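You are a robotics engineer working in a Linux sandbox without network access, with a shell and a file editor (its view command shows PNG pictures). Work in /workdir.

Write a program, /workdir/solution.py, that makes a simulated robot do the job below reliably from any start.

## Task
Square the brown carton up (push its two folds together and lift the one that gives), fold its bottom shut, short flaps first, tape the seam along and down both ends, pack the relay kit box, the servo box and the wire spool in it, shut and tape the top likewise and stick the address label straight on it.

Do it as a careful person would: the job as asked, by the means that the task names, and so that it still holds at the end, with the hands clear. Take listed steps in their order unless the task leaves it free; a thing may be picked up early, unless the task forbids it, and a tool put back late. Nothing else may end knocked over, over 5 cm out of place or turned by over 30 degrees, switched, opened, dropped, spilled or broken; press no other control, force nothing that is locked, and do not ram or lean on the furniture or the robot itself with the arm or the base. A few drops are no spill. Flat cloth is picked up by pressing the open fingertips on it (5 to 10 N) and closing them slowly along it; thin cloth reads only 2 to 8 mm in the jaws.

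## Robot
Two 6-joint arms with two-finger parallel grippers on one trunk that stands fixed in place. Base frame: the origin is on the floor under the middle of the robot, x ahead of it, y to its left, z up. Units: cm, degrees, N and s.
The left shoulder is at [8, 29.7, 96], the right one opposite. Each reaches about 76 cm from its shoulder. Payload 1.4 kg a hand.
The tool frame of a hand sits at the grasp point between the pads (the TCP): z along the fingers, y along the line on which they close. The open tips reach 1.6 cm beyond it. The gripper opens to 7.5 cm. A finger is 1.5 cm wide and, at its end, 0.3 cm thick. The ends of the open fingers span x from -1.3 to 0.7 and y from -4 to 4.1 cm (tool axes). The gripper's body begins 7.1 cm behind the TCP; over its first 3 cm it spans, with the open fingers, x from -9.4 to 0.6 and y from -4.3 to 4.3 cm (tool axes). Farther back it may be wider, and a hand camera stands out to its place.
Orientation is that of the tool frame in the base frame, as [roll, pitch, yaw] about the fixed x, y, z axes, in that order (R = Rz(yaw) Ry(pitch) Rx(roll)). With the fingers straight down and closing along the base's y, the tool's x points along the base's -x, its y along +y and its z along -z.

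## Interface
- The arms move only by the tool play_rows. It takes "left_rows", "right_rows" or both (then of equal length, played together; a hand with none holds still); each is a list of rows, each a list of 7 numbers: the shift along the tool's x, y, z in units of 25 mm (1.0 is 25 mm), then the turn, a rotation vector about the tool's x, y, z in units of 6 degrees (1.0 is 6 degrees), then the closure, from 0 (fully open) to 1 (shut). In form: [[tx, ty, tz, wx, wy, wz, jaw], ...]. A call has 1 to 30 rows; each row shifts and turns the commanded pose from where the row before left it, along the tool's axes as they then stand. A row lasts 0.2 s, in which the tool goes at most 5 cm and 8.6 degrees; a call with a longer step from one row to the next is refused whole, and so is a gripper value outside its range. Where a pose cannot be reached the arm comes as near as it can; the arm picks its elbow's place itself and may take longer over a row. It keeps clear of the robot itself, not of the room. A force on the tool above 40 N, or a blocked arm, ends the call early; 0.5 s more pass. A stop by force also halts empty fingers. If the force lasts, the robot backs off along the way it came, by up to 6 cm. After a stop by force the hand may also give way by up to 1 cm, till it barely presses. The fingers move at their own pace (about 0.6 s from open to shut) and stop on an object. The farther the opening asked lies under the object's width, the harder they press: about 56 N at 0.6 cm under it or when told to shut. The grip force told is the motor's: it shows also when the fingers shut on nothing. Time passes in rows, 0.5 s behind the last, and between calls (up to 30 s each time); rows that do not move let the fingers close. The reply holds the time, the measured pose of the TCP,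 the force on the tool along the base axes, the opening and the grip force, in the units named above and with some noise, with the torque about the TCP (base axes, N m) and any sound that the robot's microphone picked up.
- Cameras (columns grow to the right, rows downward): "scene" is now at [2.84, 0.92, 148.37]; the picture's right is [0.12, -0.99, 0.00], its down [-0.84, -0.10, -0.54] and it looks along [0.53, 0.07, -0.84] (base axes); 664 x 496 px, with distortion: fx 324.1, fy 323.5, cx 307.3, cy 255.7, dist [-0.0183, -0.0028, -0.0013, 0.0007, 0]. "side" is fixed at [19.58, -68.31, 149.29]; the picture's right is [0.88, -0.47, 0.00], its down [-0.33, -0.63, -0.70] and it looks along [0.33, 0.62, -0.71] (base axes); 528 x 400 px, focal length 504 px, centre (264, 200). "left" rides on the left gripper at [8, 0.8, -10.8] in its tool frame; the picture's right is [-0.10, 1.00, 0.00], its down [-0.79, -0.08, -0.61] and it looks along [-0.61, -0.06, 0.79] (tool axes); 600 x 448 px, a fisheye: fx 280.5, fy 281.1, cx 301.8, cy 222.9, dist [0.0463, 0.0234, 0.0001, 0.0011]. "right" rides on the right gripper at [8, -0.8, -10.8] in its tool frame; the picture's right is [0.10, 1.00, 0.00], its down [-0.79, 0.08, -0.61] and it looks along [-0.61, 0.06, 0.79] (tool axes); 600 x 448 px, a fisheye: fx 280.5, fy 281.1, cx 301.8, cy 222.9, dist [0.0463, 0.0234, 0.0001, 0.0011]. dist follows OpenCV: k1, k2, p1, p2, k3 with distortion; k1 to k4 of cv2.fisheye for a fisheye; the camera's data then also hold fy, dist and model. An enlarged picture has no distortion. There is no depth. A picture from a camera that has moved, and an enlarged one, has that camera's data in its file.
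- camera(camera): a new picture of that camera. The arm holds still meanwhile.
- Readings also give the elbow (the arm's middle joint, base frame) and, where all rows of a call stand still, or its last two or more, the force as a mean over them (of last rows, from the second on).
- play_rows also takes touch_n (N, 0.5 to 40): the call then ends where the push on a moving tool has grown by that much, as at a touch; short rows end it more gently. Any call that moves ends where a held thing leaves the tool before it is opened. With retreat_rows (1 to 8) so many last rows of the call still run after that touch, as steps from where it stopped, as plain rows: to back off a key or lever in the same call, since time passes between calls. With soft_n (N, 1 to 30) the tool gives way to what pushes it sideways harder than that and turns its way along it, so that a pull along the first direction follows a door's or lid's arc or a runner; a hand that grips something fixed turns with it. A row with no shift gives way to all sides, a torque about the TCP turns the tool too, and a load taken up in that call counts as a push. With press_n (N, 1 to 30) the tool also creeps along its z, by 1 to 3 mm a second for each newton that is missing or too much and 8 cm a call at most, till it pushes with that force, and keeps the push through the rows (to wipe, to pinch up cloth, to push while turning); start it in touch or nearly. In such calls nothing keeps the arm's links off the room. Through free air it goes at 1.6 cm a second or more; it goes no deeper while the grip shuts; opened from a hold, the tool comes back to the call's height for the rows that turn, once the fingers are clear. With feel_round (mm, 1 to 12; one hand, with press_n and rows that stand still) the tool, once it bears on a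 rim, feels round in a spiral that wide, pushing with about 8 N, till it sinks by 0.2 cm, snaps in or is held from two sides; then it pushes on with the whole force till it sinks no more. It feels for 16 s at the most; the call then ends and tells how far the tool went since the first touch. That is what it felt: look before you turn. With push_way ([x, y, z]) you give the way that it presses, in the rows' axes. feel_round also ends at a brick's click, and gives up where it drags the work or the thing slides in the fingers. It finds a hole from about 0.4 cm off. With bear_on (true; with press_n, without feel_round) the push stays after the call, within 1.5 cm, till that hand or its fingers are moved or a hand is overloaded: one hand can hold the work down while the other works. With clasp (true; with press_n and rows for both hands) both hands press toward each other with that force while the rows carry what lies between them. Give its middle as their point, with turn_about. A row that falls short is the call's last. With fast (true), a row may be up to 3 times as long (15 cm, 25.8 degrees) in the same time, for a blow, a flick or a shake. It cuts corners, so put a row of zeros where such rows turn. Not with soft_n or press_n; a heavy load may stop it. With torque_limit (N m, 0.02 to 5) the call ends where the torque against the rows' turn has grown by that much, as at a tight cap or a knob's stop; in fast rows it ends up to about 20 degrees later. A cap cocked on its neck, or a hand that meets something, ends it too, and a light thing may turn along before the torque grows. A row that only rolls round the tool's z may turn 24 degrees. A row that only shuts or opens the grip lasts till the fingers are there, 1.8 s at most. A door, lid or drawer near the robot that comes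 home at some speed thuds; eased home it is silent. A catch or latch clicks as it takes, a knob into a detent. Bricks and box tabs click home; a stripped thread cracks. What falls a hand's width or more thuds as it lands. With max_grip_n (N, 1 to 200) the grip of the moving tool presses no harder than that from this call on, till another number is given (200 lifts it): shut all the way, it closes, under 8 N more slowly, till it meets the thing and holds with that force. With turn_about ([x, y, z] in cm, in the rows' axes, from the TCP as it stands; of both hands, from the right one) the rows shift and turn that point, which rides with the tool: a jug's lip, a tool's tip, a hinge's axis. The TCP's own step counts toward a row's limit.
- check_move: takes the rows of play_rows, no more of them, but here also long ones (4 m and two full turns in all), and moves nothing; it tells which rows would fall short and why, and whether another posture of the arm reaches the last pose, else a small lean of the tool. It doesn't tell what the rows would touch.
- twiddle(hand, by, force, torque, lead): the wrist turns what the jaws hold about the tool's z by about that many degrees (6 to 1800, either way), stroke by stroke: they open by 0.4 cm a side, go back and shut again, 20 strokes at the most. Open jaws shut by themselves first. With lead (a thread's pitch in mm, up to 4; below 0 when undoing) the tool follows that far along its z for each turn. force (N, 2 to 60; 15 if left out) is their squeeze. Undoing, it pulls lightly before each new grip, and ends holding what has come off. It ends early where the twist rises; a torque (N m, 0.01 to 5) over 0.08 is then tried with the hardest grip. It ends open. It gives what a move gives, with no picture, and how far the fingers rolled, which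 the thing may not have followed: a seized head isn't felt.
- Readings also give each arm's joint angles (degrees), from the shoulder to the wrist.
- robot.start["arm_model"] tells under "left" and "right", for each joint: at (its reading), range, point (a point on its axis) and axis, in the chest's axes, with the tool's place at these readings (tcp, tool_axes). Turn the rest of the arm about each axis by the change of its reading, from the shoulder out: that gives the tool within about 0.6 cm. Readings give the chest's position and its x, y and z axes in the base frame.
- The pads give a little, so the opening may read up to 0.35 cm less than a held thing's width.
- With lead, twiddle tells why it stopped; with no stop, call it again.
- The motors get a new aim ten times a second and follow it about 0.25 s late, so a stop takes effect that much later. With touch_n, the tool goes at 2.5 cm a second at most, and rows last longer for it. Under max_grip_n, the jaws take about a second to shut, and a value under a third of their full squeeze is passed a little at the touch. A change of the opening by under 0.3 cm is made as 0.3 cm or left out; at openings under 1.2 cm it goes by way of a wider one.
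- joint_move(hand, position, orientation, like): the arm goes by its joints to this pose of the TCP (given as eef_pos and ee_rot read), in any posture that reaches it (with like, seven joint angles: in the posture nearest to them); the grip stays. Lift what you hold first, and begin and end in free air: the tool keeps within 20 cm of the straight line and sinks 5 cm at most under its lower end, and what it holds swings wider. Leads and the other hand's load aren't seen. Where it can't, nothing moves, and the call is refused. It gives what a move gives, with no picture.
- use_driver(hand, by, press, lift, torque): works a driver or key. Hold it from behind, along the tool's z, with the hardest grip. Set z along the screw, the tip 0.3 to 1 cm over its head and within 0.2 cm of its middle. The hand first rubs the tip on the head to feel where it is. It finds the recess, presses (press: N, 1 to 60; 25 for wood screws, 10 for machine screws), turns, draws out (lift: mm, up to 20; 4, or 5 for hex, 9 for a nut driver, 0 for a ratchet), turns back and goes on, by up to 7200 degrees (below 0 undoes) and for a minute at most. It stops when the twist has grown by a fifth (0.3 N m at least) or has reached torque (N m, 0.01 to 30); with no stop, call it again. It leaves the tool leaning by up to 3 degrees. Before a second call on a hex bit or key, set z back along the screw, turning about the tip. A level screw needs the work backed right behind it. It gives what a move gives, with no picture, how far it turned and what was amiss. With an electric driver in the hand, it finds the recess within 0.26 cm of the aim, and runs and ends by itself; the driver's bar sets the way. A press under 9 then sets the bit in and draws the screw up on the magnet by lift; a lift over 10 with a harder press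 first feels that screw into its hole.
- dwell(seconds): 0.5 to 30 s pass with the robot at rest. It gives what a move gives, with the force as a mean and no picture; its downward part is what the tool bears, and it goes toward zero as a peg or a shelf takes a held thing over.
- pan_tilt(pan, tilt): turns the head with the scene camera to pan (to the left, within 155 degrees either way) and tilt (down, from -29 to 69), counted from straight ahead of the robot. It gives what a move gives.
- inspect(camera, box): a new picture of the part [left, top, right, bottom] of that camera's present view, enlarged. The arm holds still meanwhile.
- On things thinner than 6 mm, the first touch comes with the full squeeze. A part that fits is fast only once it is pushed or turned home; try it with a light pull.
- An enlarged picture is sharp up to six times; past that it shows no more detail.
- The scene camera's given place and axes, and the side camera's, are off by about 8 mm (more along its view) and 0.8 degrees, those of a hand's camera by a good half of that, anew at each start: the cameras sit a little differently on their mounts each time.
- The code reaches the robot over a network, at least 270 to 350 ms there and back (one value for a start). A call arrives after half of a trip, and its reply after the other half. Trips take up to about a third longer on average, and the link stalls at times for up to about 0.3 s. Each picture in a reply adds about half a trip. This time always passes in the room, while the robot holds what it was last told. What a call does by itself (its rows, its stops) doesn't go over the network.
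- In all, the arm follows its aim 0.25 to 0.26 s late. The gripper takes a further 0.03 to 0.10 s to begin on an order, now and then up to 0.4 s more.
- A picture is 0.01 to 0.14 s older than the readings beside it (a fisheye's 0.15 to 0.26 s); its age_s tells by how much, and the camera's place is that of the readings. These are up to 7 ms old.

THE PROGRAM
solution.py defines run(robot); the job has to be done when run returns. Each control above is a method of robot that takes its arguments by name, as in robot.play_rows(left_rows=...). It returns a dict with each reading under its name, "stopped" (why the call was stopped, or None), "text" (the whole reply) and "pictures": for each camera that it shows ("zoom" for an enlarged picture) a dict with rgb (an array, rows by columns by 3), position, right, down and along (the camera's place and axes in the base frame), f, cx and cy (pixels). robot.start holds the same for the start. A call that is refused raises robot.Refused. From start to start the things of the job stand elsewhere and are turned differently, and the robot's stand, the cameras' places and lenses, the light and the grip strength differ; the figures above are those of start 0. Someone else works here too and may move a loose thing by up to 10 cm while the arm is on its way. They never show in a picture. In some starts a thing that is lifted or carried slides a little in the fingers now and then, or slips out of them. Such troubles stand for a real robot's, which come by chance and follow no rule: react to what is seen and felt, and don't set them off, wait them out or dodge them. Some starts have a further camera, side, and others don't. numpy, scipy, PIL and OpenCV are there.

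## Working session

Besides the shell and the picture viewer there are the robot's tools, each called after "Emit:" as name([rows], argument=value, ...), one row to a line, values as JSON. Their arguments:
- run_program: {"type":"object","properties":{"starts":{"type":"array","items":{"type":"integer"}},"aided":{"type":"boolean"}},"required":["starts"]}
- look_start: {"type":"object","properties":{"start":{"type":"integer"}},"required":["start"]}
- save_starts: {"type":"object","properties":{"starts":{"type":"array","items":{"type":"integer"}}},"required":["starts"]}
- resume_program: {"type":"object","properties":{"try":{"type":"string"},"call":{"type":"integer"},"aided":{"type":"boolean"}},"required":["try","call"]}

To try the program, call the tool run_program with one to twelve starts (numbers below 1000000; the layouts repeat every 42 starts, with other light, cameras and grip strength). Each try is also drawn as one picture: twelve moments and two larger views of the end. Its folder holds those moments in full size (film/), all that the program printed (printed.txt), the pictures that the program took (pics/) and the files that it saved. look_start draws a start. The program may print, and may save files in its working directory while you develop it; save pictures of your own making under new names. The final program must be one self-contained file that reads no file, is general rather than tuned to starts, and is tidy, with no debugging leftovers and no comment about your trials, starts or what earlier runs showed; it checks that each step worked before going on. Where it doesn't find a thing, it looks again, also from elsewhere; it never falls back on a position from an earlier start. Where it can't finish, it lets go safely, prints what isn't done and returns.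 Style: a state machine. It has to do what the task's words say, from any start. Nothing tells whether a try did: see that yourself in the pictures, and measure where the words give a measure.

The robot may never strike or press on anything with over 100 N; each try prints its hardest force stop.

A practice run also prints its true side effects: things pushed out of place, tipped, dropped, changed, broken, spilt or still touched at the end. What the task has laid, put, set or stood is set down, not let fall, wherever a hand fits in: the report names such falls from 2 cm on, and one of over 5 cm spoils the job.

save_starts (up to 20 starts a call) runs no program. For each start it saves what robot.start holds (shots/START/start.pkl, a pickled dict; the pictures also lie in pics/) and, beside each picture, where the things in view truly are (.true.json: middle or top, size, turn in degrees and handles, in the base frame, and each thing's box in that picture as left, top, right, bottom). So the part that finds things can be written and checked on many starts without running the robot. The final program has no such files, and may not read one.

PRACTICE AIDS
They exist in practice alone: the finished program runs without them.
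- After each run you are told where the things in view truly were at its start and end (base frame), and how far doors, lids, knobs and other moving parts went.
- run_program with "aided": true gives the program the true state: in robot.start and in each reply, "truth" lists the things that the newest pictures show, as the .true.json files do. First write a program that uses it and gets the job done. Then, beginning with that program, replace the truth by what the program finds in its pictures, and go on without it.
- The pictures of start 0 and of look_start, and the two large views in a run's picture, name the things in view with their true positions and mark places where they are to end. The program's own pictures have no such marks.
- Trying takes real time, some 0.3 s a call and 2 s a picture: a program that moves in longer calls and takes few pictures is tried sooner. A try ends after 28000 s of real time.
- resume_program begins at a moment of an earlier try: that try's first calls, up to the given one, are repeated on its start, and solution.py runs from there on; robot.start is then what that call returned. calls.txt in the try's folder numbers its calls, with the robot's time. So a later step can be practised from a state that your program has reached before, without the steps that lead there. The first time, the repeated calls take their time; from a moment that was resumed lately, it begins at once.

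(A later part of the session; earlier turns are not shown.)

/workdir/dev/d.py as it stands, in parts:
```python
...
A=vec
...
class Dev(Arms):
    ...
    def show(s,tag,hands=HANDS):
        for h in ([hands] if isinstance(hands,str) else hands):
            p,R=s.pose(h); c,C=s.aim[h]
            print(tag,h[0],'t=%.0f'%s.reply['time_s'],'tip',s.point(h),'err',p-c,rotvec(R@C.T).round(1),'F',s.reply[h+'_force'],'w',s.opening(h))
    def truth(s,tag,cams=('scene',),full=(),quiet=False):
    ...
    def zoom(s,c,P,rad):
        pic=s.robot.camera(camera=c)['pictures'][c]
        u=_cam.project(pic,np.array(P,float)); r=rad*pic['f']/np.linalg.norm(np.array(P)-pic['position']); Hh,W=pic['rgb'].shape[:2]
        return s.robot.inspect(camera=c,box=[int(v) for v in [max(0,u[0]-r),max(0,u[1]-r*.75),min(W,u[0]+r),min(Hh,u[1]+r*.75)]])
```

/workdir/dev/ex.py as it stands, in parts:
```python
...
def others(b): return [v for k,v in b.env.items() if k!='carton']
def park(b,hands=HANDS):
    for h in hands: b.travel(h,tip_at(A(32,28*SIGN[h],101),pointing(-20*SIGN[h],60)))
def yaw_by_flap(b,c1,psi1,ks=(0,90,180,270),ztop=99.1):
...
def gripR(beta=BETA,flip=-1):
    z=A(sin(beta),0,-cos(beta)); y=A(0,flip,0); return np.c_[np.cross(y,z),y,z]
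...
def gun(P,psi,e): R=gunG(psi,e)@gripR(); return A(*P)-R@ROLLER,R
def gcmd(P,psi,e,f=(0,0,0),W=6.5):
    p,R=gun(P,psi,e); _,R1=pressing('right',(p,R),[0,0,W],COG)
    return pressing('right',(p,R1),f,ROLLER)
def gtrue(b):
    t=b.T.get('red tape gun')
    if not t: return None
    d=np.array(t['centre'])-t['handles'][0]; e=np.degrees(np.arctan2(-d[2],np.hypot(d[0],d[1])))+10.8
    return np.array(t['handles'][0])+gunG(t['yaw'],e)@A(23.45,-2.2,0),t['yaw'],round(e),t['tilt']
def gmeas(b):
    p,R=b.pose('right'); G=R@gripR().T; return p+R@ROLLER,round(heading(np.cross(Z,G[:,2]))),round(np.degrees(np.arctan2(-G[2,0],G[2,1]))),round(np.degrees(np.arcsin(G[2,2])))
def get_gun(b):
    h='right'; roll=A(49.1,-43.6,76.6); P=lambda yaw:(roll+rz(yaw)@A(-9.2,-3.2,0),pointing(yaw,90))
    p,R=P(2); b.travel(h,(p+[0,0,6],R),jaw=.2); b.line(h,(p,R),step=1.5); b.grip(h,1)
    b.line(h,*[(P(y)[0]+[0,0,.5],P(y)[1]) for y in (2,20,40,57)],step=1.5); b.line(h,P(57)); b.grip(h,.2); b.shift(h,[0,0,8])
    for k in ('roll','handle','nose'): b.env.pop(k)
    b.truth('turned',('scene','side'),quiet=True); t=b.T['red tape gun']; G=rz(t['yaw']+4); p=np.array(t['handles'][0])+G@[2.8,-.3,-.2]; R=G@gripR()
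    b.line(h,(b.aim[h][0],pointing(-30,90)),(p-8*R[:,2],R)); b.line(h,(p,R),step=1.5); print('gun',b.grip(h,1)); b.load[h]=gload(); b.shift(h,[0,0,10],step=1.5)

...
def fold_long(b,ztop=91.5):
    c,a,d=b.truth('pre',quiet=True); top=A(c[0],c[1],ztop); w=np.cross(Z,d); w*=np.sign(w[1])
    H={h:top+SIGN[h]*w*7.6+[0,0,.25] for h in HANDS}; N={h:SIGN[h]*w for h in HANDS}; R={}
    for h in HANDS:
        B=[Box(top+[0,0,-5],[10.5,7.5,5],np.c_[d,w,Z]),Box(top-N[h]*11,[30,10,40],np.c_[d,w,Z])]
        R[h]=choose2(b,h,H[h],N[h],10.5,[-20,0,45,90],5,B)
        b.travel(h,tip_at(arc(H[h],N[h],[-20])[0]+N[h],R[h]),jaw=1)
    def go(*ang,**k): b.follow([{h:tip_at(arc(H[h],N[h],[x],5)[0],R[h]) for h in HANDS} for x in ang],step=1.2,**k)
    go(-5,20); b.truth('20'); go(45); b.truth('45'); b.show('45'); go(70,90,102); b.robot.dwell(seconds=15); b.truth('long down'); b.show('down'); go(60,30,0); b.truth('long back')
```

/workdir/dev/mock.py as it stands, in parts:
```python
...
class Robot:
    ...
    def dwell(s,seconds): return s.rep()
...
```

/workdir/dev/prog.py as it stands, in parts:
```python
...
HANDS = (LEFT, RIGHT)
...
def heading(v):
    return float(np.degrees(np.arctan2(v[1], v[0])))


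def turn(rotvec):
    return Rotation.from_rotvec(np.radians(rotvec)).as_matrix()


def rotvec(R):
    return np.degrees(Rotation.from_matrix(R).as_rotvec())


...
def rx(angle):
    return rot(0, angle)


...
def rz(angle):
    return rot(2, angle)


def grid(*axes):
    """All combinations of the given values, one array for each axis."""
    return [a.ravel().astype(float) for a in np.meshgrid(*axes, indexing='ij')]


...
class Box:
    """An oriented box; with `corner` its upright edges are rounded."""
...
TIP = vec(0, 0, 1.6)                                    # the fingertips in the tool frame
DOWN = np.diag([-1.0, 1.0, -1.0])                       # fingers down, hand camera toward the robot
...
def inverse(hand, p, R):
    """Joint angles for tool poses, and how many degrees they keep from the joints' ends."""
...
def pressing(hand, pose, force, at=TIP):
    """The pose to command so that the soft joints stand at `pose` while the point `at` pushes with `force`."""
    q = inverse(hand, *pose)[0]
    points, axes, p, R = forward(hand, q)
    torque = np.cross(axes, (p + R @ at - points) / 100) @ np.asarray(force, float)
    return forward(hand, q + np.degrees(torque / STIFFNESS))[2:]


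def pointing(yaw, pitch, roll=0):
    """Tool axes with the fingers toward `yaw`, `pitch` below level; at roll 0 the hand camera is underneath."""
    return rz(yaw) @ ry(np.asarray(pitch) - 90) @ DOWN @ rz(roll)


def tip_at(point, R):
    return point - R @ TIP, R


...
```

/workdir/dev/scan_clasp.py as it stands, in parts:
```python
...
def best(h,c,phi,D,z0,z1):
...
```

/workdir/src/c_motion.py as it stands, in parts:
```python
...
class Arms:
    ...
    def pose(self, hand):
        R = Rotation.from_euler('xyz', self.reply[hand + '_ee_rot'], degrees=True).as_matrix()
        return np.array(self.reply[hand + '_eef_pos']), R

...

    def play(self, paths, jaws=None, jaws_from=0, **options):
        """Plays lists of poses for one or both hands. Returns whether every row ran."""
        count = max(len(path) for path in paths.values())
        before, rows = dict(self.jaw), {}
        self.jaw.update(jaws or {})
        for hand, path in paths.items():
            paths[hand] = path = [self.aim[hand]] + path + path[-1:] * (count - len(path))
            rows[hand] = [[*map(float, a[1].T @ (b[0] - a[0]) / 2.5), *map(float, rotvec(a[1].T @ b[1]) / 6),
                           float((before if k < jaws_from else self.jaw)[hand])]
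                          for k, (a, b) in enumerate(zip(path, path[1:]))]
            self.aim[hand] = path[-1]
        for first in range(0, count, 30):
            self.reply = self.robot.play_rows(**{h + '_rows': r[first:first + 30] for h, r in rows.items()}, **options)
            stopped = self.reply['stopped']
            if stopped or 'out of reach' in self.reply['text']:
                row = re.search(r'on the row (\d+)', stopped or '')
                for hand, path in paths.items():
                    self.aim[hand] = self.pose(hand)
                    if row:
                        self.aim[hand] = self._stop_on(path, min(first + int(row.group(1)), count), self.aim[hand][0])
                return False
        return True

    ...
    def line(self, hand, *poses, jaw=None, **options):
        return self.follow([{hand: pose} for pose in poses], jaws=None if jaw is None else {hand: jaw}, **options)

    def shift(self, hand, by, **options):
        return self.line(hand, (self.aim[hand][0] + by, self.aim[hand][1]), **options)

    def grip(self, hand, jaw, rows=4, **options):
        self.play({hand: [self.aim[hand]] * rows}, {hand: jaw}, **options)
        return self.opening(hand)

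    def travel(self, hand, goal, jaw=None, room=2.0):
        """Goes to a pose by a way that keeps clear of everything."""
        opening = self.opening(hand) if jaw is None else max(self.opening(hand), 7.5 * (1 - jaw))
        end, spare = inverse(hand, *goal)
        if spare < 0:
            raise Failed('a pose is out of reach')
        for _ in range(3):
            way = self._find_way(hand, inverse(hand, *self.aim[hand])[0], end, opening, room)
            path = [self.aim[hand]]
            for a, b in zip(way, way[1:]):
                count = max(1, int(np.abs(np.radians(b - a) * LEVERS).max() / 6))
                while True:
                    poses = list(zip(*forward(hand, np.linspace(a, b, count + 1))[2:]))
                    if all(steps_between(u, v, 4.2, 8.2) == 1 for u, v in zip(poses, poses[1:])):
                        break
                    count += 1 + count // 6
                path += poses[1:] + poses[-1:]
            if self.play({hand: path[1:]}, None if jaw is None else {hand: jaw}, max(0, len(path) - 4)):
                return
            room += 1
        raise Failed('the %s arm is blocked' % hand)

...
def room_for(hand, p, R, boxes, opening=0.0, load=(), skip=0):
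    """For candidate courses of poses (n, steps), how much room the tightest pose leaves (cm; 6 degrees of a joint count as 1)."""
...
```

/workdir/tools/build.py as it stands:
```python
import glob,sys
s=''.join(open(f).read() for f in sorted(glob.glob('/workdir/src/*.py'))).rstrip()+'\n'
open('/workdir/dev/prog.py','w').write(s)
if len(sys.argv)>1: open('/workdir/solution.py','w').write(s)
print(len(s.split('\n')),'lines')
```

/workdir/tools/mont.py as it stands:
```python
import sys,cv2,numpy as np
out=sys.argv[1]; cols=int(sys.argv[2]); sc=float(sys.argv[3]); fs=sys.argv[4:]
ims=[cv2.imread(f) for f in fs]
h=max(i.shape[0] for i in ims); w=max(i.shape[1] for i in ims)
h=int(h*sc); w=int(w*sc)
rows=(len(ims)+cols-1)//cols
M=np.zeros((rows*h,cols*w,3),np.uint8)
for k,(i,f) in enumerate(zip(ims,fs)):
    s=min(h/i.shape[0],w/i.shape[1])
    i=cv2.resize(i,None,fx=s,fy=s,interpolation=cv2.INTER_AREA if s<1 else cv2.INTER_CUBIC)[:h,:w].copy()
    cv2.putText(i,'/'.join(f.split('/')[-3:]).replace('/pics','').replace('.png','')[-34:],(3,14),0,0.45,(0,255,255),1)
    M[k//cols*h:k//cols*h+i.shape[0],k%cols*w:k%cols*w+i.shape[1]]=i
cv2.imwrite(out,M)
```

```bash
cd /workdir && python3 - <<'E'
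s=open('src/c_motion.py').read()
a=s.index("    def play(self"); b=s.index("        for first in range(0, count, 30):")
s=s[:a]+'''    def play(self, paths, jaws=None, jaws_over=(0, 0), **options):
        """Plays lists of poses for one or both hands; the jaws change over the given share of them.

        Returns whether every row ran."""
        count = max(len(path) for path in paths.values())
        before, rows = dict(self.jaw), {}
        self.jaw.update(jaws or {})
        for hand, path in paths.items():
            paths[hand] = path = [self.aim[hand]] + path + path[-1:] * (count - len(path))
            jaw = np.interp(np.arange(1, count + 1) / count, np.add(jaws_over, [-1e-6, 0]), [before[hand], self.jaw[hand]])
            rows[hand] = [[*map(float, a[1].T @ (b[0] - a[0]) / 2.5), *map(float, rotvec(a[1].T @ b[1]) / 6), float(j)]
                          for a, b, j in zip(path, path[1:], jaw)]
            self.aim[hand] = path[-1]
'''+s[b:]
s=s.replace("if self.play({hand: path[1:]}, None if jaw is None else {hand: jaw}, max(0, len(path) - 4)):","late = 1 - 2 / max(len(path) - 1, 2)\n            if self.play({hand: path[1:]}, None if jaw is None else {hand: jaw}, (late, late)):")
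open('src/c_motion.py','w').write(s)
s=open('dev/ex.py').read()
s+='''
def pinch(b,s,ztop=91.5,wd=2.2,hold=3):
    c,a,d=b.truth('pre',quiet=True); w=np.cross(Z,d); top=A(c[0],c[1],ztop); F=np.c_[d,w,Z]; n=s*d; hinge=top+n*10.6; best=(-9,)
    longs=[Box(top+k*7.65*w+[0,0,-1],[10.5,.2,8.7],F) for k in (1,-1)]
    for h in HANDS:
        off,lean,fl=grid(np.arange(-5,5.1,.5),range(-25,26,5),(0,180)); R=F@rx(lean)@DOWN@rz(90+fl)
        P=np.stack([hinge-n*1.8+[0,0,3],hinge-n*1.8+[0,0,-3],hinge-n*.7+[0,0,-3]]); p=P[None]+off[:,None,None]*w-(R@TIP)[:,None]
        r=room_for(h,p,R[:,None],others(b)+longs,7); i=r.argmax()
        if r[i]>best[0]: best=(r[i],h,p[i],R[i],off[i],lean[i],fl[i])
    r,h,p,R=best[:4]; print(h,r,best[4:])
    b.travel(h,(p[0]+[0,0,5],R),jaw=.05) if inverse(h,p[0]+[0,0,5],R)[1]>0 else b.travel(h,(p[0],R),jaw=.05)
    b.line(h,(p[0],R),(p[1],R),step=1.2); b.truth('in')
    b.line(h,(p[2],R),step=.15,jaw=1-wd/7.5,jaws_over=(0,1)); b.robot.dwell(seconds=hold); b.truth('pinched'); b.show('p',h)
    b.line(h,(p[1],R),step=.3,jaw=.05,jaws_over=(0,1)); b.line(h,(p[0]+[0,0,1],R),step=1.5); b.truth('out')
'''
s=s.replace("go(70,90,102)","go(70,88,96)").replace("b.truth('20'); go(45)","go(45)")
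open('dev/ex.py','w').write(s)
E
python3 tools/build.py
cat > solution.py <<'E'
import sys; sys.path.insert(0,'/workdir/dev')
from ex import *
def run(robot):
    b=Dev(robot); pinch(b,1,hold=2); pinch(b,-1,hold=8); park(b,['right'])
    yaw_by_flap(b,(46,-13),-35,(90,270)); fold_long(b)
E
python3 dev/mock.py runs/036_start11 2>&1 | cut -c1-100 | grep -v 'err' | tail -22
```

```text
388 lines
right 0.8645948800871134 (3.0, -15.0, 0.0)
in
pinched
out
right 1.9258307399539327 (3.5, -5.0, 0.0)
in
pinched
out
left 1.227324849896636 270.0 0.0 50.0 180.0
right -0.04068200926262241 270.0 3.0 0.0 0.0
yawed
left 2.2 -90.0 30.0 -15.0
MARGIN left 0.1
right 3.0 30.0 30.0 30.0
45
long down
long back
```

Emit:
resume_program(try="036_start11", call=135, aided=true)

```text
start 11: the program ran to its end; ended at 413 s after 41 calls; force stops 0; side effects: none; picture: runs/038_start11/film.png
truly, at the start (base frame, cm): brown carton middle [44.5, -8.5, 74.2], turned -90.0 degrees; relay kit box middle [50.6, 24.2, 75.5], turned -28.0 degrees; brown carton inside top [40.0, -8.5, 81.8], turned -90.0 degrees; servo box middle [30.6, 17.1, 75.7], turned 8.0 degrees; wire spool middle [39.3, 26.0, 75.6], turned 77.0 degrees; address label middle [55.5, 12.5, 81.5], turned -90.0 degrees; brown carton left bottom flap middle [36.0, -5.5, 74.8], turned to 0.0 degrees (shut 90.0, open 0.0); brown carton front bottom flap middle [35.6, -8.5, 74.2], turned to 0.0 degrees (shut 90.0, open 0.0); brown carton left wall middle [44.5, -5.5, 74.8], turned to 2.0 degrees (shut 90.0, open 0.0); brown carton back bottom flap middle [35.6, -23.5, 75.1], turned to 0.0 degrees (shut 90.0, open 0.0); brown carton right bottom flap middle [36.0, -26.5, 74.4], turned to -0.0 degrees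 (shut 90.0, open 0.0); brown carton back wall middle [44.5, -23.5, 75.1], turned to 178.0 degrees (shut 90.0, open 0.0); brown carton left top flap middle [53.0, -5.5, 74.8], turned to 0.0 degrees (shut 90.0, open 0.0); brown carton right wall middle [44.5, -26.5, 74.4], turned to 2.0 degrees (shut 90.0, open 0.0); brown carton front top flap middle [53.4, -8.5, 74.2], turned to 0.0 degrees (shut 90.0, open 0.0); label feeder middle [58.1, 12.5, 77.7], turned -90.0 degrees
truly, at the end (base frame, cm): brown carton middle [41.4, -19.3, 86.6], turned -43.0 degrees; relay kit box middle [50.6, 24.2, 75.5], turned -28.0 degrees; brown carton inside top [46.5, -13.6, 91.1], turned -43.0 degrees; servo box middle [30.6, 17.1, 75.7], turned 8.0 degrees; wire spool middle [39.3, 26.0, 75.6], turned 77.0 degrees; address label middle [55.5, 12.5, 81.5], turned -90.0 degrees; brown carton front bottom flap middle [43.3, -17.1, 94.2], turned to 50.0 degrees (shut 90.0, open 0.0); brown carton back bottom flap middle [50.3, -10.4, 94.3], turned to 46.9 degrees (shut 90.0, open 0.0); brown carton back wall middle [52.2, -8.4, 86.6], turned to 92.3 degrees (shut 90.0, open 0.0); brown carton left bottom flap middle [41.6, -9.3, 91.4], turned to 88.6 degrees (shut 90.0, open 0.0); brown carton right bottom flap middle [51.9, -18.4, 91.2], turned to 91.6 degrees (shut 90.0, open 0.0); brown carton left wall middle [38.9, -6.6, 86.6], turned to 87.7 degrees (shut 90.0, open 0.0); brown carton right wall middle [54.6, -21.0, 86.6], turned to 87.7 degrees (shut 90.0, open 0.0); brown carton front top flap middle [41.4, -19.2, 77.8], turned to 1.9 degrees (shut 90.0, open 0.0); brown carton back top flap middle [52.2, -8.3, 77.8], turned to -1.0 degrees (shut 90.0, open 0.0); brown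 carton left top flap middle [39.0, -6.6, 78.2], turned to 1.0 degrees (shut 90.0, open 0.0)
truly, parts that move: brown carton left bottom flap turns from 90 (shut) to 0 (open) degrees: 0 at the start, 0 to 144.9 on the way, 88.6 at the end; brown carton front bottom flap turns from 90 (shut) to 0 (open) degrees: 0 at the start, -3.6 to 85.3 on the way, 50 at the end; brown carton left wall turns from 90 (shut) to 0 (open) degrees: 2 at the start, 2 to 88.3 on the way, 87.7 at the end; brown carton back bottom flap turns from 90 (shut) to 0 (open) degrees: 0 at the start, -1.3 to 80.5 on the way, 46.9 at the end; brown carton right bottom flap turns from 90 (shut) to 0 (open) degrees: -0 at the start, -0 to 151.1 on the way, 91.6 at the end; brown carton back wall turns from 90 (shut) to 0 (open) degrees: 178 at the start, 91.7 to 178 on the way, 92.3 at the end; brown carton left top flap turns from 90 (shut) to 0 (open) degrees: 0 at the start, 0 to 1 on the way, 1 at the end; brown carton right wall turns from 90 (shut) to 0 (open) degrees: 2 at the start, 2 to 88.3 on the way, 87.7 at the end
right 0.8645948800871134 (3.0, -15.0, 0.0)
in btf:2 lbf:117 lw:88 rbf:82 c [ 45.2 -11.9  86.6] ax [0. 0. 1.] L 74 Lz 0.00
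STOP stopped in row 8 (right hand): the held thing left the tool; the commanded pose is now the measured one
pinched lbf:145 lw:88 rbf:81 c [ 45.7 -12.4  86.6] ax [0. 0. 1.] L 73 Lz 0.00
p r t=326 tip [44.47 -1.54 89.16] err [0. 0. 0.] [0. 0. 0.] F [1.7, 0.8, 1.7] w 2.09
out lbf:100 lw:87 rbf:81 c [ 46.2 -11.2  86.6] ax [0. 0. 1.] L 69 Lz 0.00
right 1.9258307399539434 (3.5, -5.0, 0.0)
in lbf:87 lw:87 rbf:120 c [ 46.2 -11.1  86.6] ax [0. 0. 1.] L 69 Lz 0.00
STOP stopped in row 8 (right hand): the held thing left the tool; the commanded pose is now the measured one
pinched lbf:87 lw:87 rbf:151 c [ 46.4 -11.   86.6] ax [0. 0. 1.] L 71 Lz 0.00
p r t=344 tip [ 39.48 -18.87  88.36] err [0. 0. 0.] [0. 0. 0.] F [1.1, 0.2, 0.3] w 2.01
out lbf:87 lw:87 rbf:95 c [ 46.2 -11.5  86.6] ax [0. 0. 1.] L 72 Lz 0.00
left 1.227324849896636 270.0 3.0 50.0 180.0
right -0.628455773516059 270.0 3.0 0.0 0.0
yawed lbf:87 lw:87 rbf:94 c [ 46.4 -13.3  86.6] ax [0. 0. 1.] L 140 Lz 0.00
left 1.4 -90.0 30.0 -15.0
MARGIN left 0.1
right 3.0 30.0 30.0 15.0
45 bbf:21 fbf:38 lbf:88 lw:87 rbf:92 c [ 47.1 -13.7  86.6] ax [0. 0. 1.] L 137 Lz 0.00
45 l t=391 tip [50.4  -9.5  96.51] err [1.17 0.48 0.95] [ 0.3 -4.   0.7] F [12.0, 4.6, 7.3] w 0.0
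45 r t=391 tip [ 43.19 -17.04  95.39] err [-0.34 -0.41 -0.16] [-0.9  0.5  0. ] F [-8.5, -7.7, 3.7] w 0.0
long down bbf:80 btf:-3 fbf:85 ftf:4 lbf:90 lw:87 rbf:92 c [ 46.8 -14.   86.6] ax [0. 0. 1.] L 137 Lz 0.00
down l t=393 tip [ 48.57 -12.15  93.92] err [ 0.53 -0.79  2.22] [-2.8 -4.  -1.3] F [3.5, 0.7, 7.0] w 0.0
down r t=393 tip [ 45.55 -15.17  93.05] err [0.83 0.1  1.34] [ 0.6 -3.3 -0. ] F [-0.2, -0.5, 6.9] w 0.0
long back bbf:47 fbf:50 ftf:2 lbf:89 lw:88 rbf:92 c [ 46.8 -13.8  86.6] ax [0. 0. 1.] L 137 Lz 0.00
```

```bash
cd /workdir
tail -2 runs/038_start11/calls.txt
sed -i 's/b.line(h,(b.aim\[h\]\[0\],pointing(-30,90)),(p-8\*R\[:,2\],R))/b.travel(h,(p-7*R[:,2],R))/' dev/ex.py
cat > solution.py <<'E'
import sys; sys.path.insert(0,'/workdir/dev')
from ex import *
def run(robot):
    b=Dev(robot)
    c,a,d=b.truth('pre'); top=A(c[0],c[1],92.2); psi=heading(-d); b.env['carton']=Box(c+[0,0,-1.5],[10.9,7.9,11.4],rz(psi))
    b.shift('left',[0,4,2]); b.travel('left',tip_at(top+7*d+[0,0,6.5],pointing(psi,35)),jaw=0)
    get_gun(b)
    b.line('left',tip_at(top+7*d+[0,0,1.5],pointing(psi,35)),step=1.); b.truth('touch'); b.show('touch','left')
    b.line('left',pressing('left',tip_at(top+7*d+[0,0,0],pointing(psi,35)),[0,0,-10]),step=.7); c,a,d=b.truth('held'); b.show('held','left')
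    top=A(c[0],c[1],92.2); psi=heading(-d); b.env['carton']=Box(c+[0,0,-3.5],[10.9,7.9,9.2],rz(psi))
    b.travel('right',gcmd(top-15*d+[0,0,-5],psi,80)); b.shift('right',[0,0,0]); b.truth('far',('scene','side')); print(top-15*d+[0,0,-5],psi,gmeas(b),gtrue(b))
E
python3 dev/mock.py runs/038_start11 2>&1 | cut -c1-100 | grep -v 'err' | tail -22
```

```text
175 412.5 s play_rows
176 412.9 s camera
pre
Traceback (most recent call last):
  File "/workdir/dev/mock.py", line 33, in <module>
    runpy.run_path('/workdir/solution.py')['run'](Robot())
    ~~~~~~~~~~~~~~~~~~~~~~~~~~~~~~~~~~~~~~~~~~~~~^^^^^^^^^
  File "/workdir/solution.py", line 7, in run
    get_gun(b)
    ~~~~~~~^^^
  File "/workdir/dev/ex.py", line 49, in get_gun
    b.truth('turned',('scene','side'),quiet=True); t=b.T['red tape gun']; G=rz(t['yaw']+4); p=np.arr
                                                     ~~~^^^^^^^^^^^^^^^^
KeyError: 'red tape gun'
```

```bash
cd /workdir && sed -i "s/t=b.T\['red tape gun'\]; G=rz(t\['yaw'\]+4)/t=b.T.get('red tape gun',dict(yaw=53,handles=[[44.5,-55.2,76.9]])); G=rz(t['yaw']+4)/" dev/ex.py; python3 dev/mock.py runs/038_start11 2>&1 | cut -c1-140 | grep -v 'err' | tail -8
```

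```text
pre
gun 0.0
touch
held
MARGIN right 0.1
far
[ 57.75 -24.25  87.2 ] -43.10348169679071 (array([ 60.35, -24.45,  87.5 ]), -42, 74, -4) None
```

Emit:
resume_program(try="038_start11", call=175, aided=true)

```text
start 11: the program ran to its end; ended at 463 s after 24 calls; force stops 0; side effects: post carton back bottom is still touched; post carton front bottom is still touched; post gun is still touched; picture: runs/039_start11/film.png
truly, at the start (base frame, cm): brown carton middle [44.5, -8.5, 74.2], turned -90.0 degrees; relay kit box middle [50.6, 24.2, 75.5], turned -28.0 degrees; brown carton inside top [40.0, -8.5, 81.8], turned -90.0 degrees; servo box middle [30.6, 17.1, 75.7], turned 8.0 degrees; wire spool middle [39.3, 26.0, 75.6], turned 77.0 degrees; address label middle [55.5, 12.5, 81.5], turned -90.0 degrees; brown carton left bottom flap middle [36.0, -5.5, 74.8], turned to 0.0 degrees (shut 90.0, open 0.0); brown carton front bottom flap middle [35.6, -8.5, 74.2], turned to 0.0 degrees (shut 90.0, open 0.0); brown carton left wall middle [44.5, -5.5, 74.8], turned to 2.0 degrees (shut 90.0, open 0.0); brown carton back bottom flap middle [35.6, -23.5, 75.1], turned to 0.0 degrees (shut 90.0, open 0.0); brown carton right bottom flap middle [36.0, -26.5, 74.4], turned to -0.0 degrees (shut 90.0, open 0.0); brown carton back wall middle [44.5, -23.5, 75.1], turned to 178.0 degrees (shut 90.0, open 0.0); brown carton left top flap middle [53.0, -5.5, 74.8], turned to 0.0 degrees (shut 90.0, open 0.0); brown carton right wall middle [44.5, -26.5, 74.4], turned to 2.0 degrees (shut 90.0, open 0.0); brown carton front top flap middle [53.4, -8.5, 74.2], turned to 0.0 degrees (shut 90.0, open 0.0); label feeder middle [58.1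, 12.5, 77.7], turned -90.0 degrees
truly, at the end (base frame, cm): brown carton middle [41.6, -19.1, 86.6], turned -43.0 degrees; relay kit box middle [50.6, 24.2, 75.5], turned -28.0 degrees; brown carton inside top [46.8, -13.5, 91.1], turned -43.0 degrees; servo box middle [30.6, 17.1, 75.7], turned 8.0 degrees; wire spool middle [39.3, 26.0, 75.6], turned 77.0 degrees; address label middle [55.5, 12.5, 81.5], turned -90.0 degrees; brown carton left bottom flap middle [41.8, -9.2, 91.3], turned to 90.0 degrees (shut 90.0, open 0.0); brown carton left wall middle [39.1, -6.4, 86.6], turned to 87.4 degrees (shut 90.0, open 0.0); brown carton front bottom flap middle [44.1, -16.3, 91.7], turned to 90.3 degrees (shut 90.0, open 0.0); brown carton back bottom flap middle [49.9, -11.0, 92.4], turned to 79.6 degrees (shut 90.0, open 0.0); red tape gun middle [57.7, -25.0, 99.0], turned -42.0 degrees; brown carton back wall middle [52.4, -8.3, 86.6], turned to 92.6 degrees (shut 90.0, open 0.0); brown carton right bottom flap middle [52.2, -18.2, 91.2], turned to 91.5 degrees (shut 90.0, open 0.0); brown carton left top flap middle [39.2, -6.5, 78.1], turned to 1.0 degrees (shut 90.0, open 0.0); brown carton right wall middle [54.9, -20.9, 86.6], turned to 87.4 degrees (shut 90.0, open 0.0); brown carton front top flap middle [41.6, -19.1, 77.8], turned to 0.4 degrees (shut 90.0, open 0.0)
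truly, parts that move: brown carton left bottom flap turns from 90 (shut) to 0 (open) degrees: 0 at the start, 0 to 144.9 on the way, 90 at the end; brown carton front bottom flap turns from 90 (shut) to 0 (open) degrees: 0 at the start, -3.6 to 90.3 on the way, 90.3 at the end; brown carton left wall turns from 90 (shut) to 0 (open) degrees: 2 at the start, 2 to 88.3 on the way, 87.4 at the end; brown carton back bottom flap turns from 90 (shut) to 0 (open) degrees: 0 at the start, -1.3 to 80.5 on the way, 79.6 at the end; brown carton right bottom flap turns from 90 (shut) to 0 (open) degrees: -0 at the start, -0 to 151.1 on the way, 91.5 at the end; brown carton back wall turns from 90 (shut) to 0 (open) degrees: 178 at the start, 91.7 to 178 on the way, 92.6 at the end; brown carton left top flap turns from 90 (shut) to 0 (open) degrees: 0 at the start, 0 to 1 on the way, 1 at the end; brown carton right wall turns from 90 (shut) to 0 (open) degrees: 2 at the start, 2 to 88.3 on the way, 87.4 at the end
pre bbf:47 fbf:50 ftf:2 lbf:89 lw:88 rbf:92 c [ 46.8 -13.8  86.6] ax [0. 0. 1.] L 137 Lz 0.00
gun 2.2
touch bbf:59 fbf:63 lbf:89 lw:87 rbf:92 c [ 47.  -13.6  86.6] ax [0. 0. 1.] L 137 Lz 0.00
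touch l t=449 tip [41.6  -9.95 95.55] err [-0.01 -0.84  1.78] [-2.  -2.2 -1. ] F [0.5, 0.7, 5.9] w 7.49
held bbf:80 fbf:90 lbf:90 lw:87 rbf:92 c [ 47.  -13.6  86.6] ax [0. 0. 1.] L 137 Lz 0.00
held l t=453 tip [41.45 -9.53 93.15] err [ 1.93 -2.69  4.46] [-8.4 -8.  -0.4] F [-1.4, 0.7, 14.0] w 7.49
far bbf:80 fbf:90 lbf:90 lw:87 rbf:92 c [ 47.  -13.6  86.6] ax [0. 0. 1.] L 137 Lz 0.00
[ 58.07 -23.83  87.2 ] -42.724543561745804 (array([ 57.88, -23.85,  85.33]), -43, 79, -1) (array([ 56.12, -23.47,  84.46]), -42.0, 83, 90)
```

```bash
cd /workdir && tail -4 runs/039_start11/calls.txt; python3 tools/mont.py view/m.png 2 1 $(ls runs/039_start11/pics/*.png | tail -2)
```

```text
196 460.3 s play_rows
197 461.3 s play_rows
198 461.7 s camera
199 462.2 s camera
```

View /workdir/view/m.png

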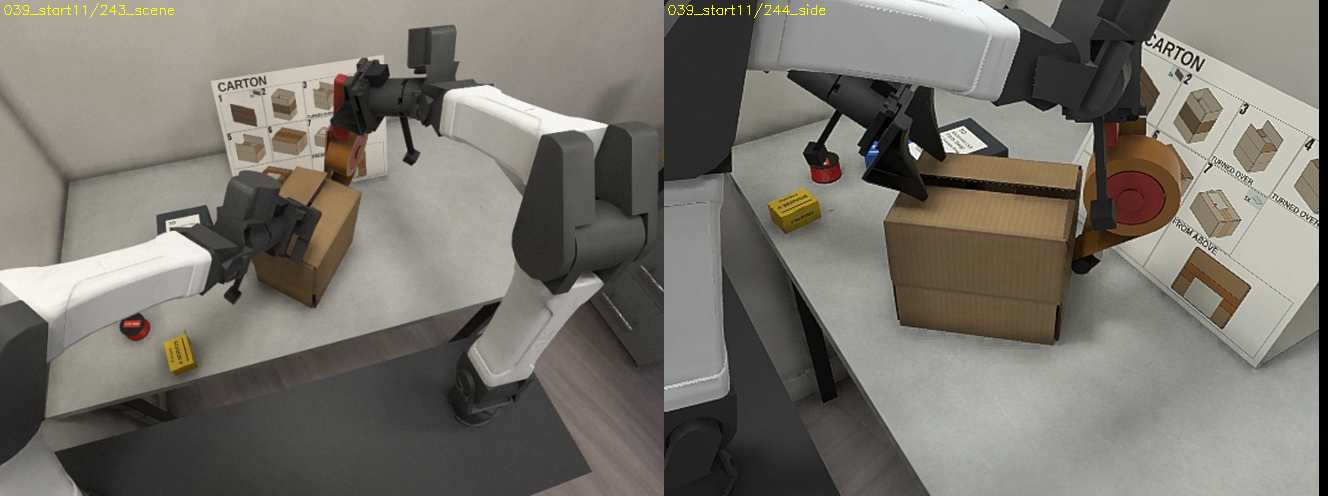

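```bash
cd /workdir
cat > solution.py <<'E'
import sys; sys.path.insert(0,'/workdir/dev')
from ex import *
def run(robot):
    b=Dev(robot); c,a,d=b.mem['c']; psi=heading(-d); w=np.cross(Z,-d); top=A(c[0],c[1],92.2)
    p,R=b.aim['left']; t=p+R@TIP; b.line('left',tip_at(t,turn(7*d)@R),step=.5)
    def rep(tag,pic=False):
        b.truth(tag,('side',)); g=gtrue(b); m=gmeas(b); L=lambda P:A((P-top)@d,(P-top)@w,P[2]-92.2)
        print('    true',g and (L(g[0]),g[1:]),'meas',L(m[0]),m[1:],b.reply['right_force'])
        if pic: b.zoom('side',m[0]+[0,0,1],9)
    def G(s,z,e,f=(0,0,0),**k): b.line('right',gcmd(top+s*d+1.0*w+[0,0,z],psi,e,f),**k)
    G(-15,-2.5,80,step=1); rep('ready')
    G(-13,-2.5,80,step=.5); rep('touch')
    G(-13,-2.5,80,5*d,step=.5); rep('press',1)
    G(-13,0,80,5*d,step=.5); rep('up',1)
    G(-13,2.5,80,4*d,step=.5); rep('edge')
    G(-11,3,60,[0,0,-5],step=.5); rep('over',1)
    G(-5,2.5,55,[0,0,-8],step=.7); rep('top',1)
E
python3 dev/mock.py runs/039_start11 2>&1 | cut -c1-140 | grep -i 'margin\|error' 
```

```text
(no output)
```

Emit:
resume_program(try="039_start11", call=197, aided=true)

```text
start 11: the program ran to its end; ended at 489 s after 23 calls; force stops 0; side effects: post carton back is still touched; post carton back bottom is still touched; post gun is still touched; post carton front bottom is still touched; picture: runs/040_start11/film.png
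truly, at the start (base frame, cm): brown carton middle [44.5, -8.5, 74.2], turned -90.0 degrees; relay kit box middle [50.6, 24.2, 75.5], turned -28.0 degrees; brown carton inside top [40.0, -8.5, 81.8], turned -90.0 degrees; servo box middle [30.6, 17.1, 75.7], turned 8.0 degrees; wire spool middle [39.3, 26.0, 75.6], turned 77.0 degrees; address label middle [55.5, 12.5, 81.5], turned -90.0 degrees; brown carton left bottom flap middle [36.0, -5.5, 74.8], turned to 0.0 degrees (shut 90.0, open 0.0); brown carton front bottom flap middle [35.6, -8.5, 74.2], turned to 0.0 degrees (shut 90.0, open 0.0); brown carton left wall middle [44.5, -5.5, 74.8], turned to 2.0 degrees (shut 90.0, open 0.0); brown carton back bottom flap middle [35.6, -23.5, 75.1], turned to 0.0 degrees (shut 90.0, open 0.0); brown carton right bottom flap middle [36.0, -26.5, 74.4], turned to -0.0 degrees (shut 90.0, open 0.0); brown carton back wall middle [44.5, -23.5, 75.1], turned to 178.0 degrees (shut 90.0, open 0.0); brown carton left top flap middle [53.0, -5.5, 74.8], turned to 0.0 degrees (shut 90.0, open 0.0); brown carton right wall middle [44.5, -26.5, 74.4], turned to 2.0 degrees (shut 90.0, open 0.0); brown carton front top flap middle [53.4, -8.5, 74.2], turned to 0.0 degrees (shut 90.0, open 0.0); label feeder middle [58.1, 12.5, 77.7], turned -90.0 degrees
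truly, at the end (base frame, cm): brown carton middle [35.4, -17.4, 86.6], turned -46.0 degrees; relay kit box middle [50.6, 24.2, 75.5], turned -28.0 degrees; brown carton inside top [40.9, -12.1, 91.1], turned -46.0 degrees; servo box middle [30.6, 17.1, 75.7], turned 8.0 degrees; wire spool middle [39.3, 26.0, 75.6], turned 77.0 degrees; address label middle [55.5, 12.5, 81.5], turned -90.0 degrees; brown carton back bottom flap middle [43.3, -8.9, 92.6], turned to 76.0 degrees (shut 90.0, open 0.0); brown carton left bottom flap middle [36.0, -6.8, 91.3], turned to 90.0 degrees (shut 90.0, open 0.0); brown carton back wall middle [46.0, -6.3, 86.6], turned to 87.6 degrees (shut 90.0, open 0.0); brown carton front bottom flap middle [38.1, -14.8, 91.8], turned to 88.0 degrees (shut 90.0, open 0.0); red tape gun middle [47.1, -16.3, 104.0], turned -50.0 degrees; brown carton right bottom flap middle [45.3, -16.9, 91.2], turned to 91.4 degrees (shut 90.0, open 0.0); brown carton left wall middle [33.3, -4.2, 86.6], turned to 92.4 degrees (shut 90.0, open 0.0); brown carton right wall middle [48.1, -19.6, 86.6], turned to 92.4 degrees (shut 90.0, open 0.0); brown carton back top flap middle [46.2, -6.1, 77.8], turned to -4.2 degrees (shut 90.0, open 0.0); brown carton left top flap middle [33.3, -4.2, 78.1], turned to 0.9 degrees (shut 90.0, open 0.0)
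truly, parts that move: brown carton left bottom flap turns from 90 (shut) to 0 (open) degrees: 0 at the start, 0 to 90 on the way, 90 at the end; brown carton front bottom flap turns from 90 (shut) to 0 (open) degrees: 0 at the start, 0 to 90.3 on the way, 88 at the end; brown carton left wall turns from 90 (shut) to 0 (open) degrees: 2 at the start, 2 to 92.4 on the way, 92.4 at the end; brown carton back bottom flap turns from 90 (shut) to 0 (open) degrees: 0 at the start, 0 to 79.8 on the way, 76 at the end; brown carton right bottom flap turns from 90 (shut) to 0 (open) degrees: -0 at the start, -0 to 91.6 on the way, 91.4 at the end; brown carton back wall turns from 90 (shut) to 0 (open) degrees: 178 at the start, 87.6 to 178 on the way, 87.6 at the end; brown carton left top flap turns from 90 (shut) to 0 (open) degrees: 0 at the start, 0 to 1 on the way, 0.9 at the end; brown carton right wall turns from 90 (shut) to 0 (open) degrees: 2 at the start, 2 to 92.4 on the way, 92.4 at the end
ready bbf:79 fbf:90 lbf:90 lw:87 rbf:92 c [ 46.8 -13.8  86.6] ax [0. 0. 1.] L 137 Lz 0.00
    true (array([-14.05,   0.1 ,  -4.51]), (-32.0, 81, 92)) meas [-15.64   1.66  -3.47] (-42, 77, -3) [-8.8, 0.1, -7.7]
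touch bbf:79 fbf:89 lbf:90 lw:87 rbf:92 c [ 46.8 -13.8  86.6] ax [0. 0. 1.] L 137 Lz 0.00
    true (array([-13.1 ,  -0.09,  -4.98]), (-38.0, 80, 91)) meas [-14.38   1.08  -4.08] (-42, 77, -1) [10.6, -2.3, -0.6]
  | heard: rip
press bbf:79 fbf:89 lbf:90 lw:87 rbf:92 c [ 46.8 -13.8  86.6] ax [0. 0. 1.] L 137 Lz -0.00
    true (array([-12.95,  -0.08,  -4.98]), (-38.0, 80, 91)) meas [-13.95   1.11  -4.18] (-42, 77, -1) [4.9, -3.2, -3.9]
  | heard: rip
up bbf:79 fbf:89 lbf:90 lw:87 rbf:92 c [ 46.6 -13.6  86.8] ax [-0.01  0.01  1.  ] L 137 Lz -0.02
    true (array([-12.63,  -0.06,  -2.7 ]), (-39.0, 81, 91)) meas [-13.67   1.1   -1.91] (-42, 77, -1) [0.5, -2.9, -8.6]
edge bbf:78 btf:-2 fbf:89 lbf:90 lw:88 rbf:91 c [ 46.6 -14.   86.6] ax [0. 0. 1.] L 137 Lz 0.00
    true (array([-12.44,   0.07,   0.3 ]), (-35.0, 81, 91)) meas [-13.4    1.28   1.07] (-42, 78, -2) [-6.1, -1.3, -9.1]
  | heard: rip
over bbf:74 btf:-4 fbf:89 lbf:90 lw:89 rbf:91 c [ 44.7 -14.2  86.6] ax [0. 0. 1.] L 130 Lz 0.00
    true (array([-11.84,  -2.42,  -1.69]), (-51.0, 60, 88)) meas [-12.59  -1.35  -0.55] (-46, 57, 2) [9.0, -2.9, 1.2]
top bbf:76 btf:-4 fbf:88 lbf:90 lw:92 rbf:91 c [ 40.7 -11.9  86.6] ax [0. 0. 1.] L 134 Lz 0.00
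    true (array([-7.25, -2.66, -1.82]), (-50.0, 52, 88)) meas [-7.48 -1.81 -0.8 ] (-47, 51, 2) [10.2, -1.5, 1.0]
```

```bash
cd /workdir && python3 tools/mont.py view/m.png 2 1 $(ls runs/040_start11/pics/*zoom*.png | tail -4); tail -24 runs/040_start11/calls.txt | grep play | tr '\n' ';'
```

```text
197 461.3 s play_rows;198 463.3 s play_rows;199 464.7 s play_rows;201 467.0 s play_rows;203 470.0 s play_rows;207 473.7 s play_rows;211 477.6 s play_rows;213 482.4 s play_rows;217 487.4 s play_rows;
```

View /workdir/view/m.png

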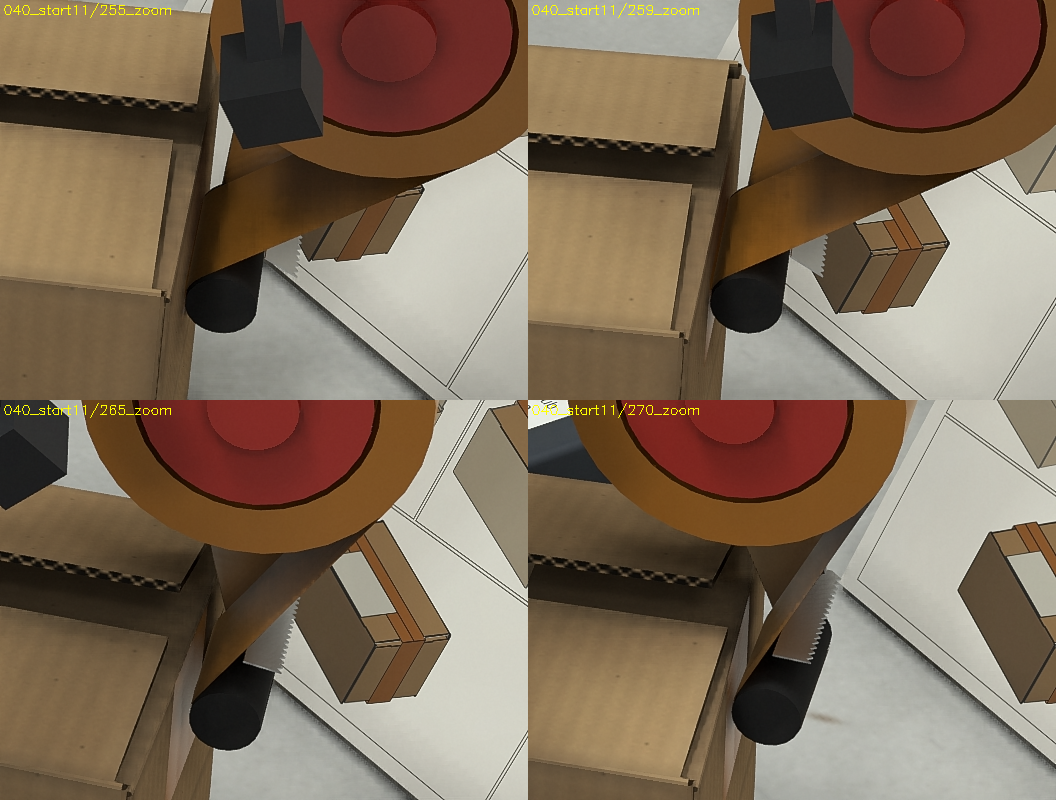

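```bash
cd /workdir
cat > solution.py <<'E'
import sys; sys.path.insert(0,'/workdir/dev')
from ex import *
def run(robot):
    b=Dev(robot); c,a,d=b.mem['c']; psi=heading(-d); w=np.cross(Z,-d); top=A(c[0],c[1],92.2); h='right'; log=[]
    def rep(tag,tr=False):
        qa=inverse(h,*b.aim[h])[0]; qm=inverse(h,*b.pose(h))[0]; p,R=b.pose(h)
        s='%s dq %s dp %s'%(tag,(qm-qa).round(1),(p-b.aim[h][0]).round(1))
        if tr:
            b.truth('',('side','scene'),quiet=True); g=gtrue(b); m=gmeas(b)
            if g: s+=' true-meas %s e %s/%s tilt %s/%s hd %s'%((g[0]-m[0]).round(1),g[2],m[2],g[3]-90,m[3],(np.array(b.T['red tape gun']['handles'][0])-(p+R@(A(-UG,0,0)@gripR()))).round(1))
            log.append((b.aim[h],b.pose(h),b.T.get('red tape gun')))
        print(s)
    b.shift(h,-3*d+[0,0,3]); b.shift(h,[0,0,7])
    for P,e in ((top-12*d+[0,0,5],80),(top-12*d+[0,0,6],50),(top-4*d+[0,0,8],50),(top-12*d+[0,0,6],30),(top-12*d+[0,0,6],50),(top-12*d+[0,0,5],80)):
        b.line(h,gun(P,psi,e),step=1.5); rep('e%d'%e)
        b.reply=robot.dwell(seconds=2); rep('  +2')
        b.grip(h,1,10); rep('  rows',True)
    pickle.dump(log,open('log.pkl','wb'))
E
python3 dev/mock.py runs/039_start11 2>&1 | cut -c1-140 | grep -i 'margin\|error' 
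```

```text
(no output)
```

Emit:
resume_program(try="039_start11", call=197, aided=true)

```text
start 11: the program ran to its end; ended at 518 s after 32 calls; force stops 0; side effects: post carton back bottom is still touched; post carton front bottom is still touched; post gun is still touched; picture: runs/041_start11/film.png
truly, at the start (base frame, cm): brown carton middle [44.5, -8.5, 74.2], turned -90.0 degrees; relay kit box middle [50.6, 24.2, 75.5], turned -28.0 degrees; brown carton inside top [40.0, -8.5, 81.8], turned -90.0 degrees; servo box middle [30.6, 17.1, 75.7], turned 8.0 degrees; wire spool middle [39.3, 26.0, 75.6], turned 77.0 degrees; address label middle [55.5, 12.5, 81.5], turned -90.0 degrees; brown carton left bottom flap middle [36.0, -5.5, 74.8], turned to 0.0 degrees (shut 90.0, open 0.0); brown carton front bottom flap middle [35.6, -8.5, 74.2], turned to 0.0 degrees (shut 90.0, open 0.0); brown carton left wall middle [44.5, -5.5, 74.8], turned to 2.0 degrees (shut 90.0, open 0.0); brown carton back bottom flap middle [35.6, -23.5, 75.1], turned to 0.0 degrees (shut 90.0, open 0.0); brown carton right bottom flap middle [36.0, -26.5, 74.4], turned to -0.0 degrees (shut 90.0, open 0.0); brown carton back wall middle [44.5, -23.5, 75.1], turned to 178.0 degrees (shut 90.0, open 0.0); brown carton left top flap middle [53.0, -5.5, 74.8], turned to 0.0 degrees (shut 90.0, open 0.0); brown carton right wall middle [44.5, -26.5, 74.4], turned to 2.0 degrees (shut 90.0, open 0.0); brown carton front top flap middle [53.4, -8.5, 74.2], turned to 0.0 degrees (shut 90.0, open 0.0); label feeder middle [58.1, 12.5, 77.7], turned -90.0 degrees
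truly, at the end (base frame, cm): brown carton middle [41.5, -19.3, 86.6], turned -43.0 degrees; relay kit box middle [50.6, 24.2, 75.5], turned -28.0 degrees; brown carton inside top [46.6, -13.6, 91.1], turned -43.0 degrees; servo box middle [30.6, 17.1, 75.7], turned 8.0 degrees; wire spool middle [39.3, 26.0, 75.6], turned 77.0 degrees; address label middle [55.5, 12.5, 81.5], turned -90.0 degrees; brown carton left bottom flap middle [41.7, -9.3, 91.3], turned to 90.0 degrees (shut 90.0, open 0.0); brown carton left wall middle [39.0, -6.6, 86.6], turned to 87.4 degrees (shut 90.0, open 0.0); brown carton back bottom flap middle [49.8, -11.1, 92.5], turned to 77.7 degrees (shut 90.0, open 0.0); brown carton front bottom flap middle [44.0, -16.4, 91.7], turned to 90.3 degrees (shut 90.0, open 0.0); red tape gun middle [55.2, -23.5, 110.4], turned -84.0 degrees; brown carton back wall middle [52.3, -8.4, 86.6], turned to 92.6 degrees (shut 90.0, open 0.0); brown carton right bottom flap middle [52.0, -18.4, 91.2], turned to 91.5 degrees (shut 90.0, open 0.0); brown carton left top flap middle [39.1, -6.6, 78.1], turned to 0.9 degrees (shut 90.0, open 0.0); brown carton back top flap middle [52.4, -8.3, 77.8], turned to -0.8 degrees (shut 90.0, open 0.0); brown carton front top flap middle [41.5, -19.2, 77.8], turned to 1.6 degrees (shut 90.0, open 0.0)
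truly, parts that move: brown carton left bottom flap turns from 90 (shut) to 0 (open) degrees: 0 at the start, 0 to 90 on the way, 90 at the end; brown carton front bottom flap turns from 90 (shut) to 0 (open) degrees: 0 at the start, 0 to 90.3 on the way, 90.3 at the end; brown carton left wall turns from 90 (shut) to 0 (open) degrees: 2 at the start, 2 to 87.4 on the way, 87.4 at the end; brown carton back bottom flap turns from 90 (shut) to 0 (open) degrees: 0 at the start, 0 to 79.6 on the way, 77.7 at the end; brown carton right bottom flap turns from 90 (shut) to 0 (open) degrees: -0 at the start, -0 to 91.5 on the way, 91.5 at the end; brown carton back wall turns from 90 (shut) to 0 (open) degrees: 178 at the start, 92.6 to 178 on the way, 92.6 at the end; brown carton left top flap turns from 90 (shut) to 0 (open) degrees: 0 at the start, 0 to 1 on the way, 0.9 at the end; brown carton right wall turns from 90 (shut) to 0 (open) degrees: 2 at the start, 2 to 87.4 on the way, 87.4 at the end
e80 dq [-0.   0.9 -0.2  2.4 -0.2 -0.1] dp [-0.2  0.  -1.3]
  +2 dq [-0.   0.7 -0.   2.6  0.1 -0. ] dp [-0.3 -0.  -1.4]
  rows dq [-0.   0.7 -0.   2.6  0.1 -0. ] dp [-0.3 -0.  -1.3] true-meas [-0.5  1.3 -0.7] e 86/82 tilt -3/2 hd [-0.3 -0.6 -0.7]
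e50 dq [ 0.   0.6 -0.3  5.  -1.4  2.5] dp [-0.9  0.2 -2.2]
  +2 dq [ 0.   0.5  0.2  4.4 -0.6  2.2] dp [-0.8  0.1 -2.3]
  rows dq [ 0.   0.5  0.1  4.4 -0.7  2. ] dp [-0.8  0.1 -2.3] true-meas [-1.4  0.2 -1.3] e 57/54 tilt -5/4 hd [-0.4 -0.5 -0.7]
e50 dq [ 0.1  0.5  0.6  2.7 -1.6  1.4] dp [-0.6  0.3 -1.9]
  +2 dq [ 0.1  0.4  0.5  3.  -0.9  1.5] dp [-0.6  0.1 -1.9]
  rows dq [ 0.2  0.4  0.5  2.9 -0.9  1.5] dp [-0.6  0.1 -1.9] true-meas [-1.3  0.  -1.3] e 55/52 tilt -4/3 hd [-0.4 -0.5 -0.7]
STOP right hand out of reach, approached as far as the arm can: row 6 (row 6: the arm would meet the other arm; short by 0.9 cm and 2.0 degrees)
e30 dq [0. 0. 0. 0. 0. 0.] dp [0. 0. 0.]
  +2 dq [ 0.   0.   0.1 -0.2  0.  -0.1] dp [0. 0. 0.]
  rows dq [-0.   0.   0.1 -0.4 -0.  -0.1] dp [0. 0. 0.] true-meas [-1.4 -0.5 -1.4] e 40/37 tilt 4/-4 hd [-0.3 -0.6 -0.5]
e50 dq [ 1.5  0.9 -0.5  4.8  3.1 -3.8] dp [-0.4 -0.1 -1.9]
  +2 dq [ 1.5  1.1 -0.9  6.1  2.4 -3.5] dp [-0.6  0.  -2.2]
  rows dq [ 1.5  1.1 -1.   6.2  2.4 -3.5] dp [-0.6  0.  -2.2] true-meas [-1.5  0.3 -1.5] e 52/49 tilt -8/7 hd [-0.4 -0.4 -0.6]
e80 dq [ 2.1  1.8 -4.9  7.7  5.8 -5.3] dp [-0.1  0.1 -0.6]
  +2 dq [ 2.1  1.8 -5.   8.7  5.2 -5. ] dp [-0.4  0.2 -0.9]
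  rows dq [ 2.1  1.9 -5.1  8.8  5.  -5.1] dp [-0.4  0.2 -0.9] true-meas [-0.7  1.4 -0.7] e 80/78 tilt -7/6 hd [-0.4 -0.5 -0.5]
```

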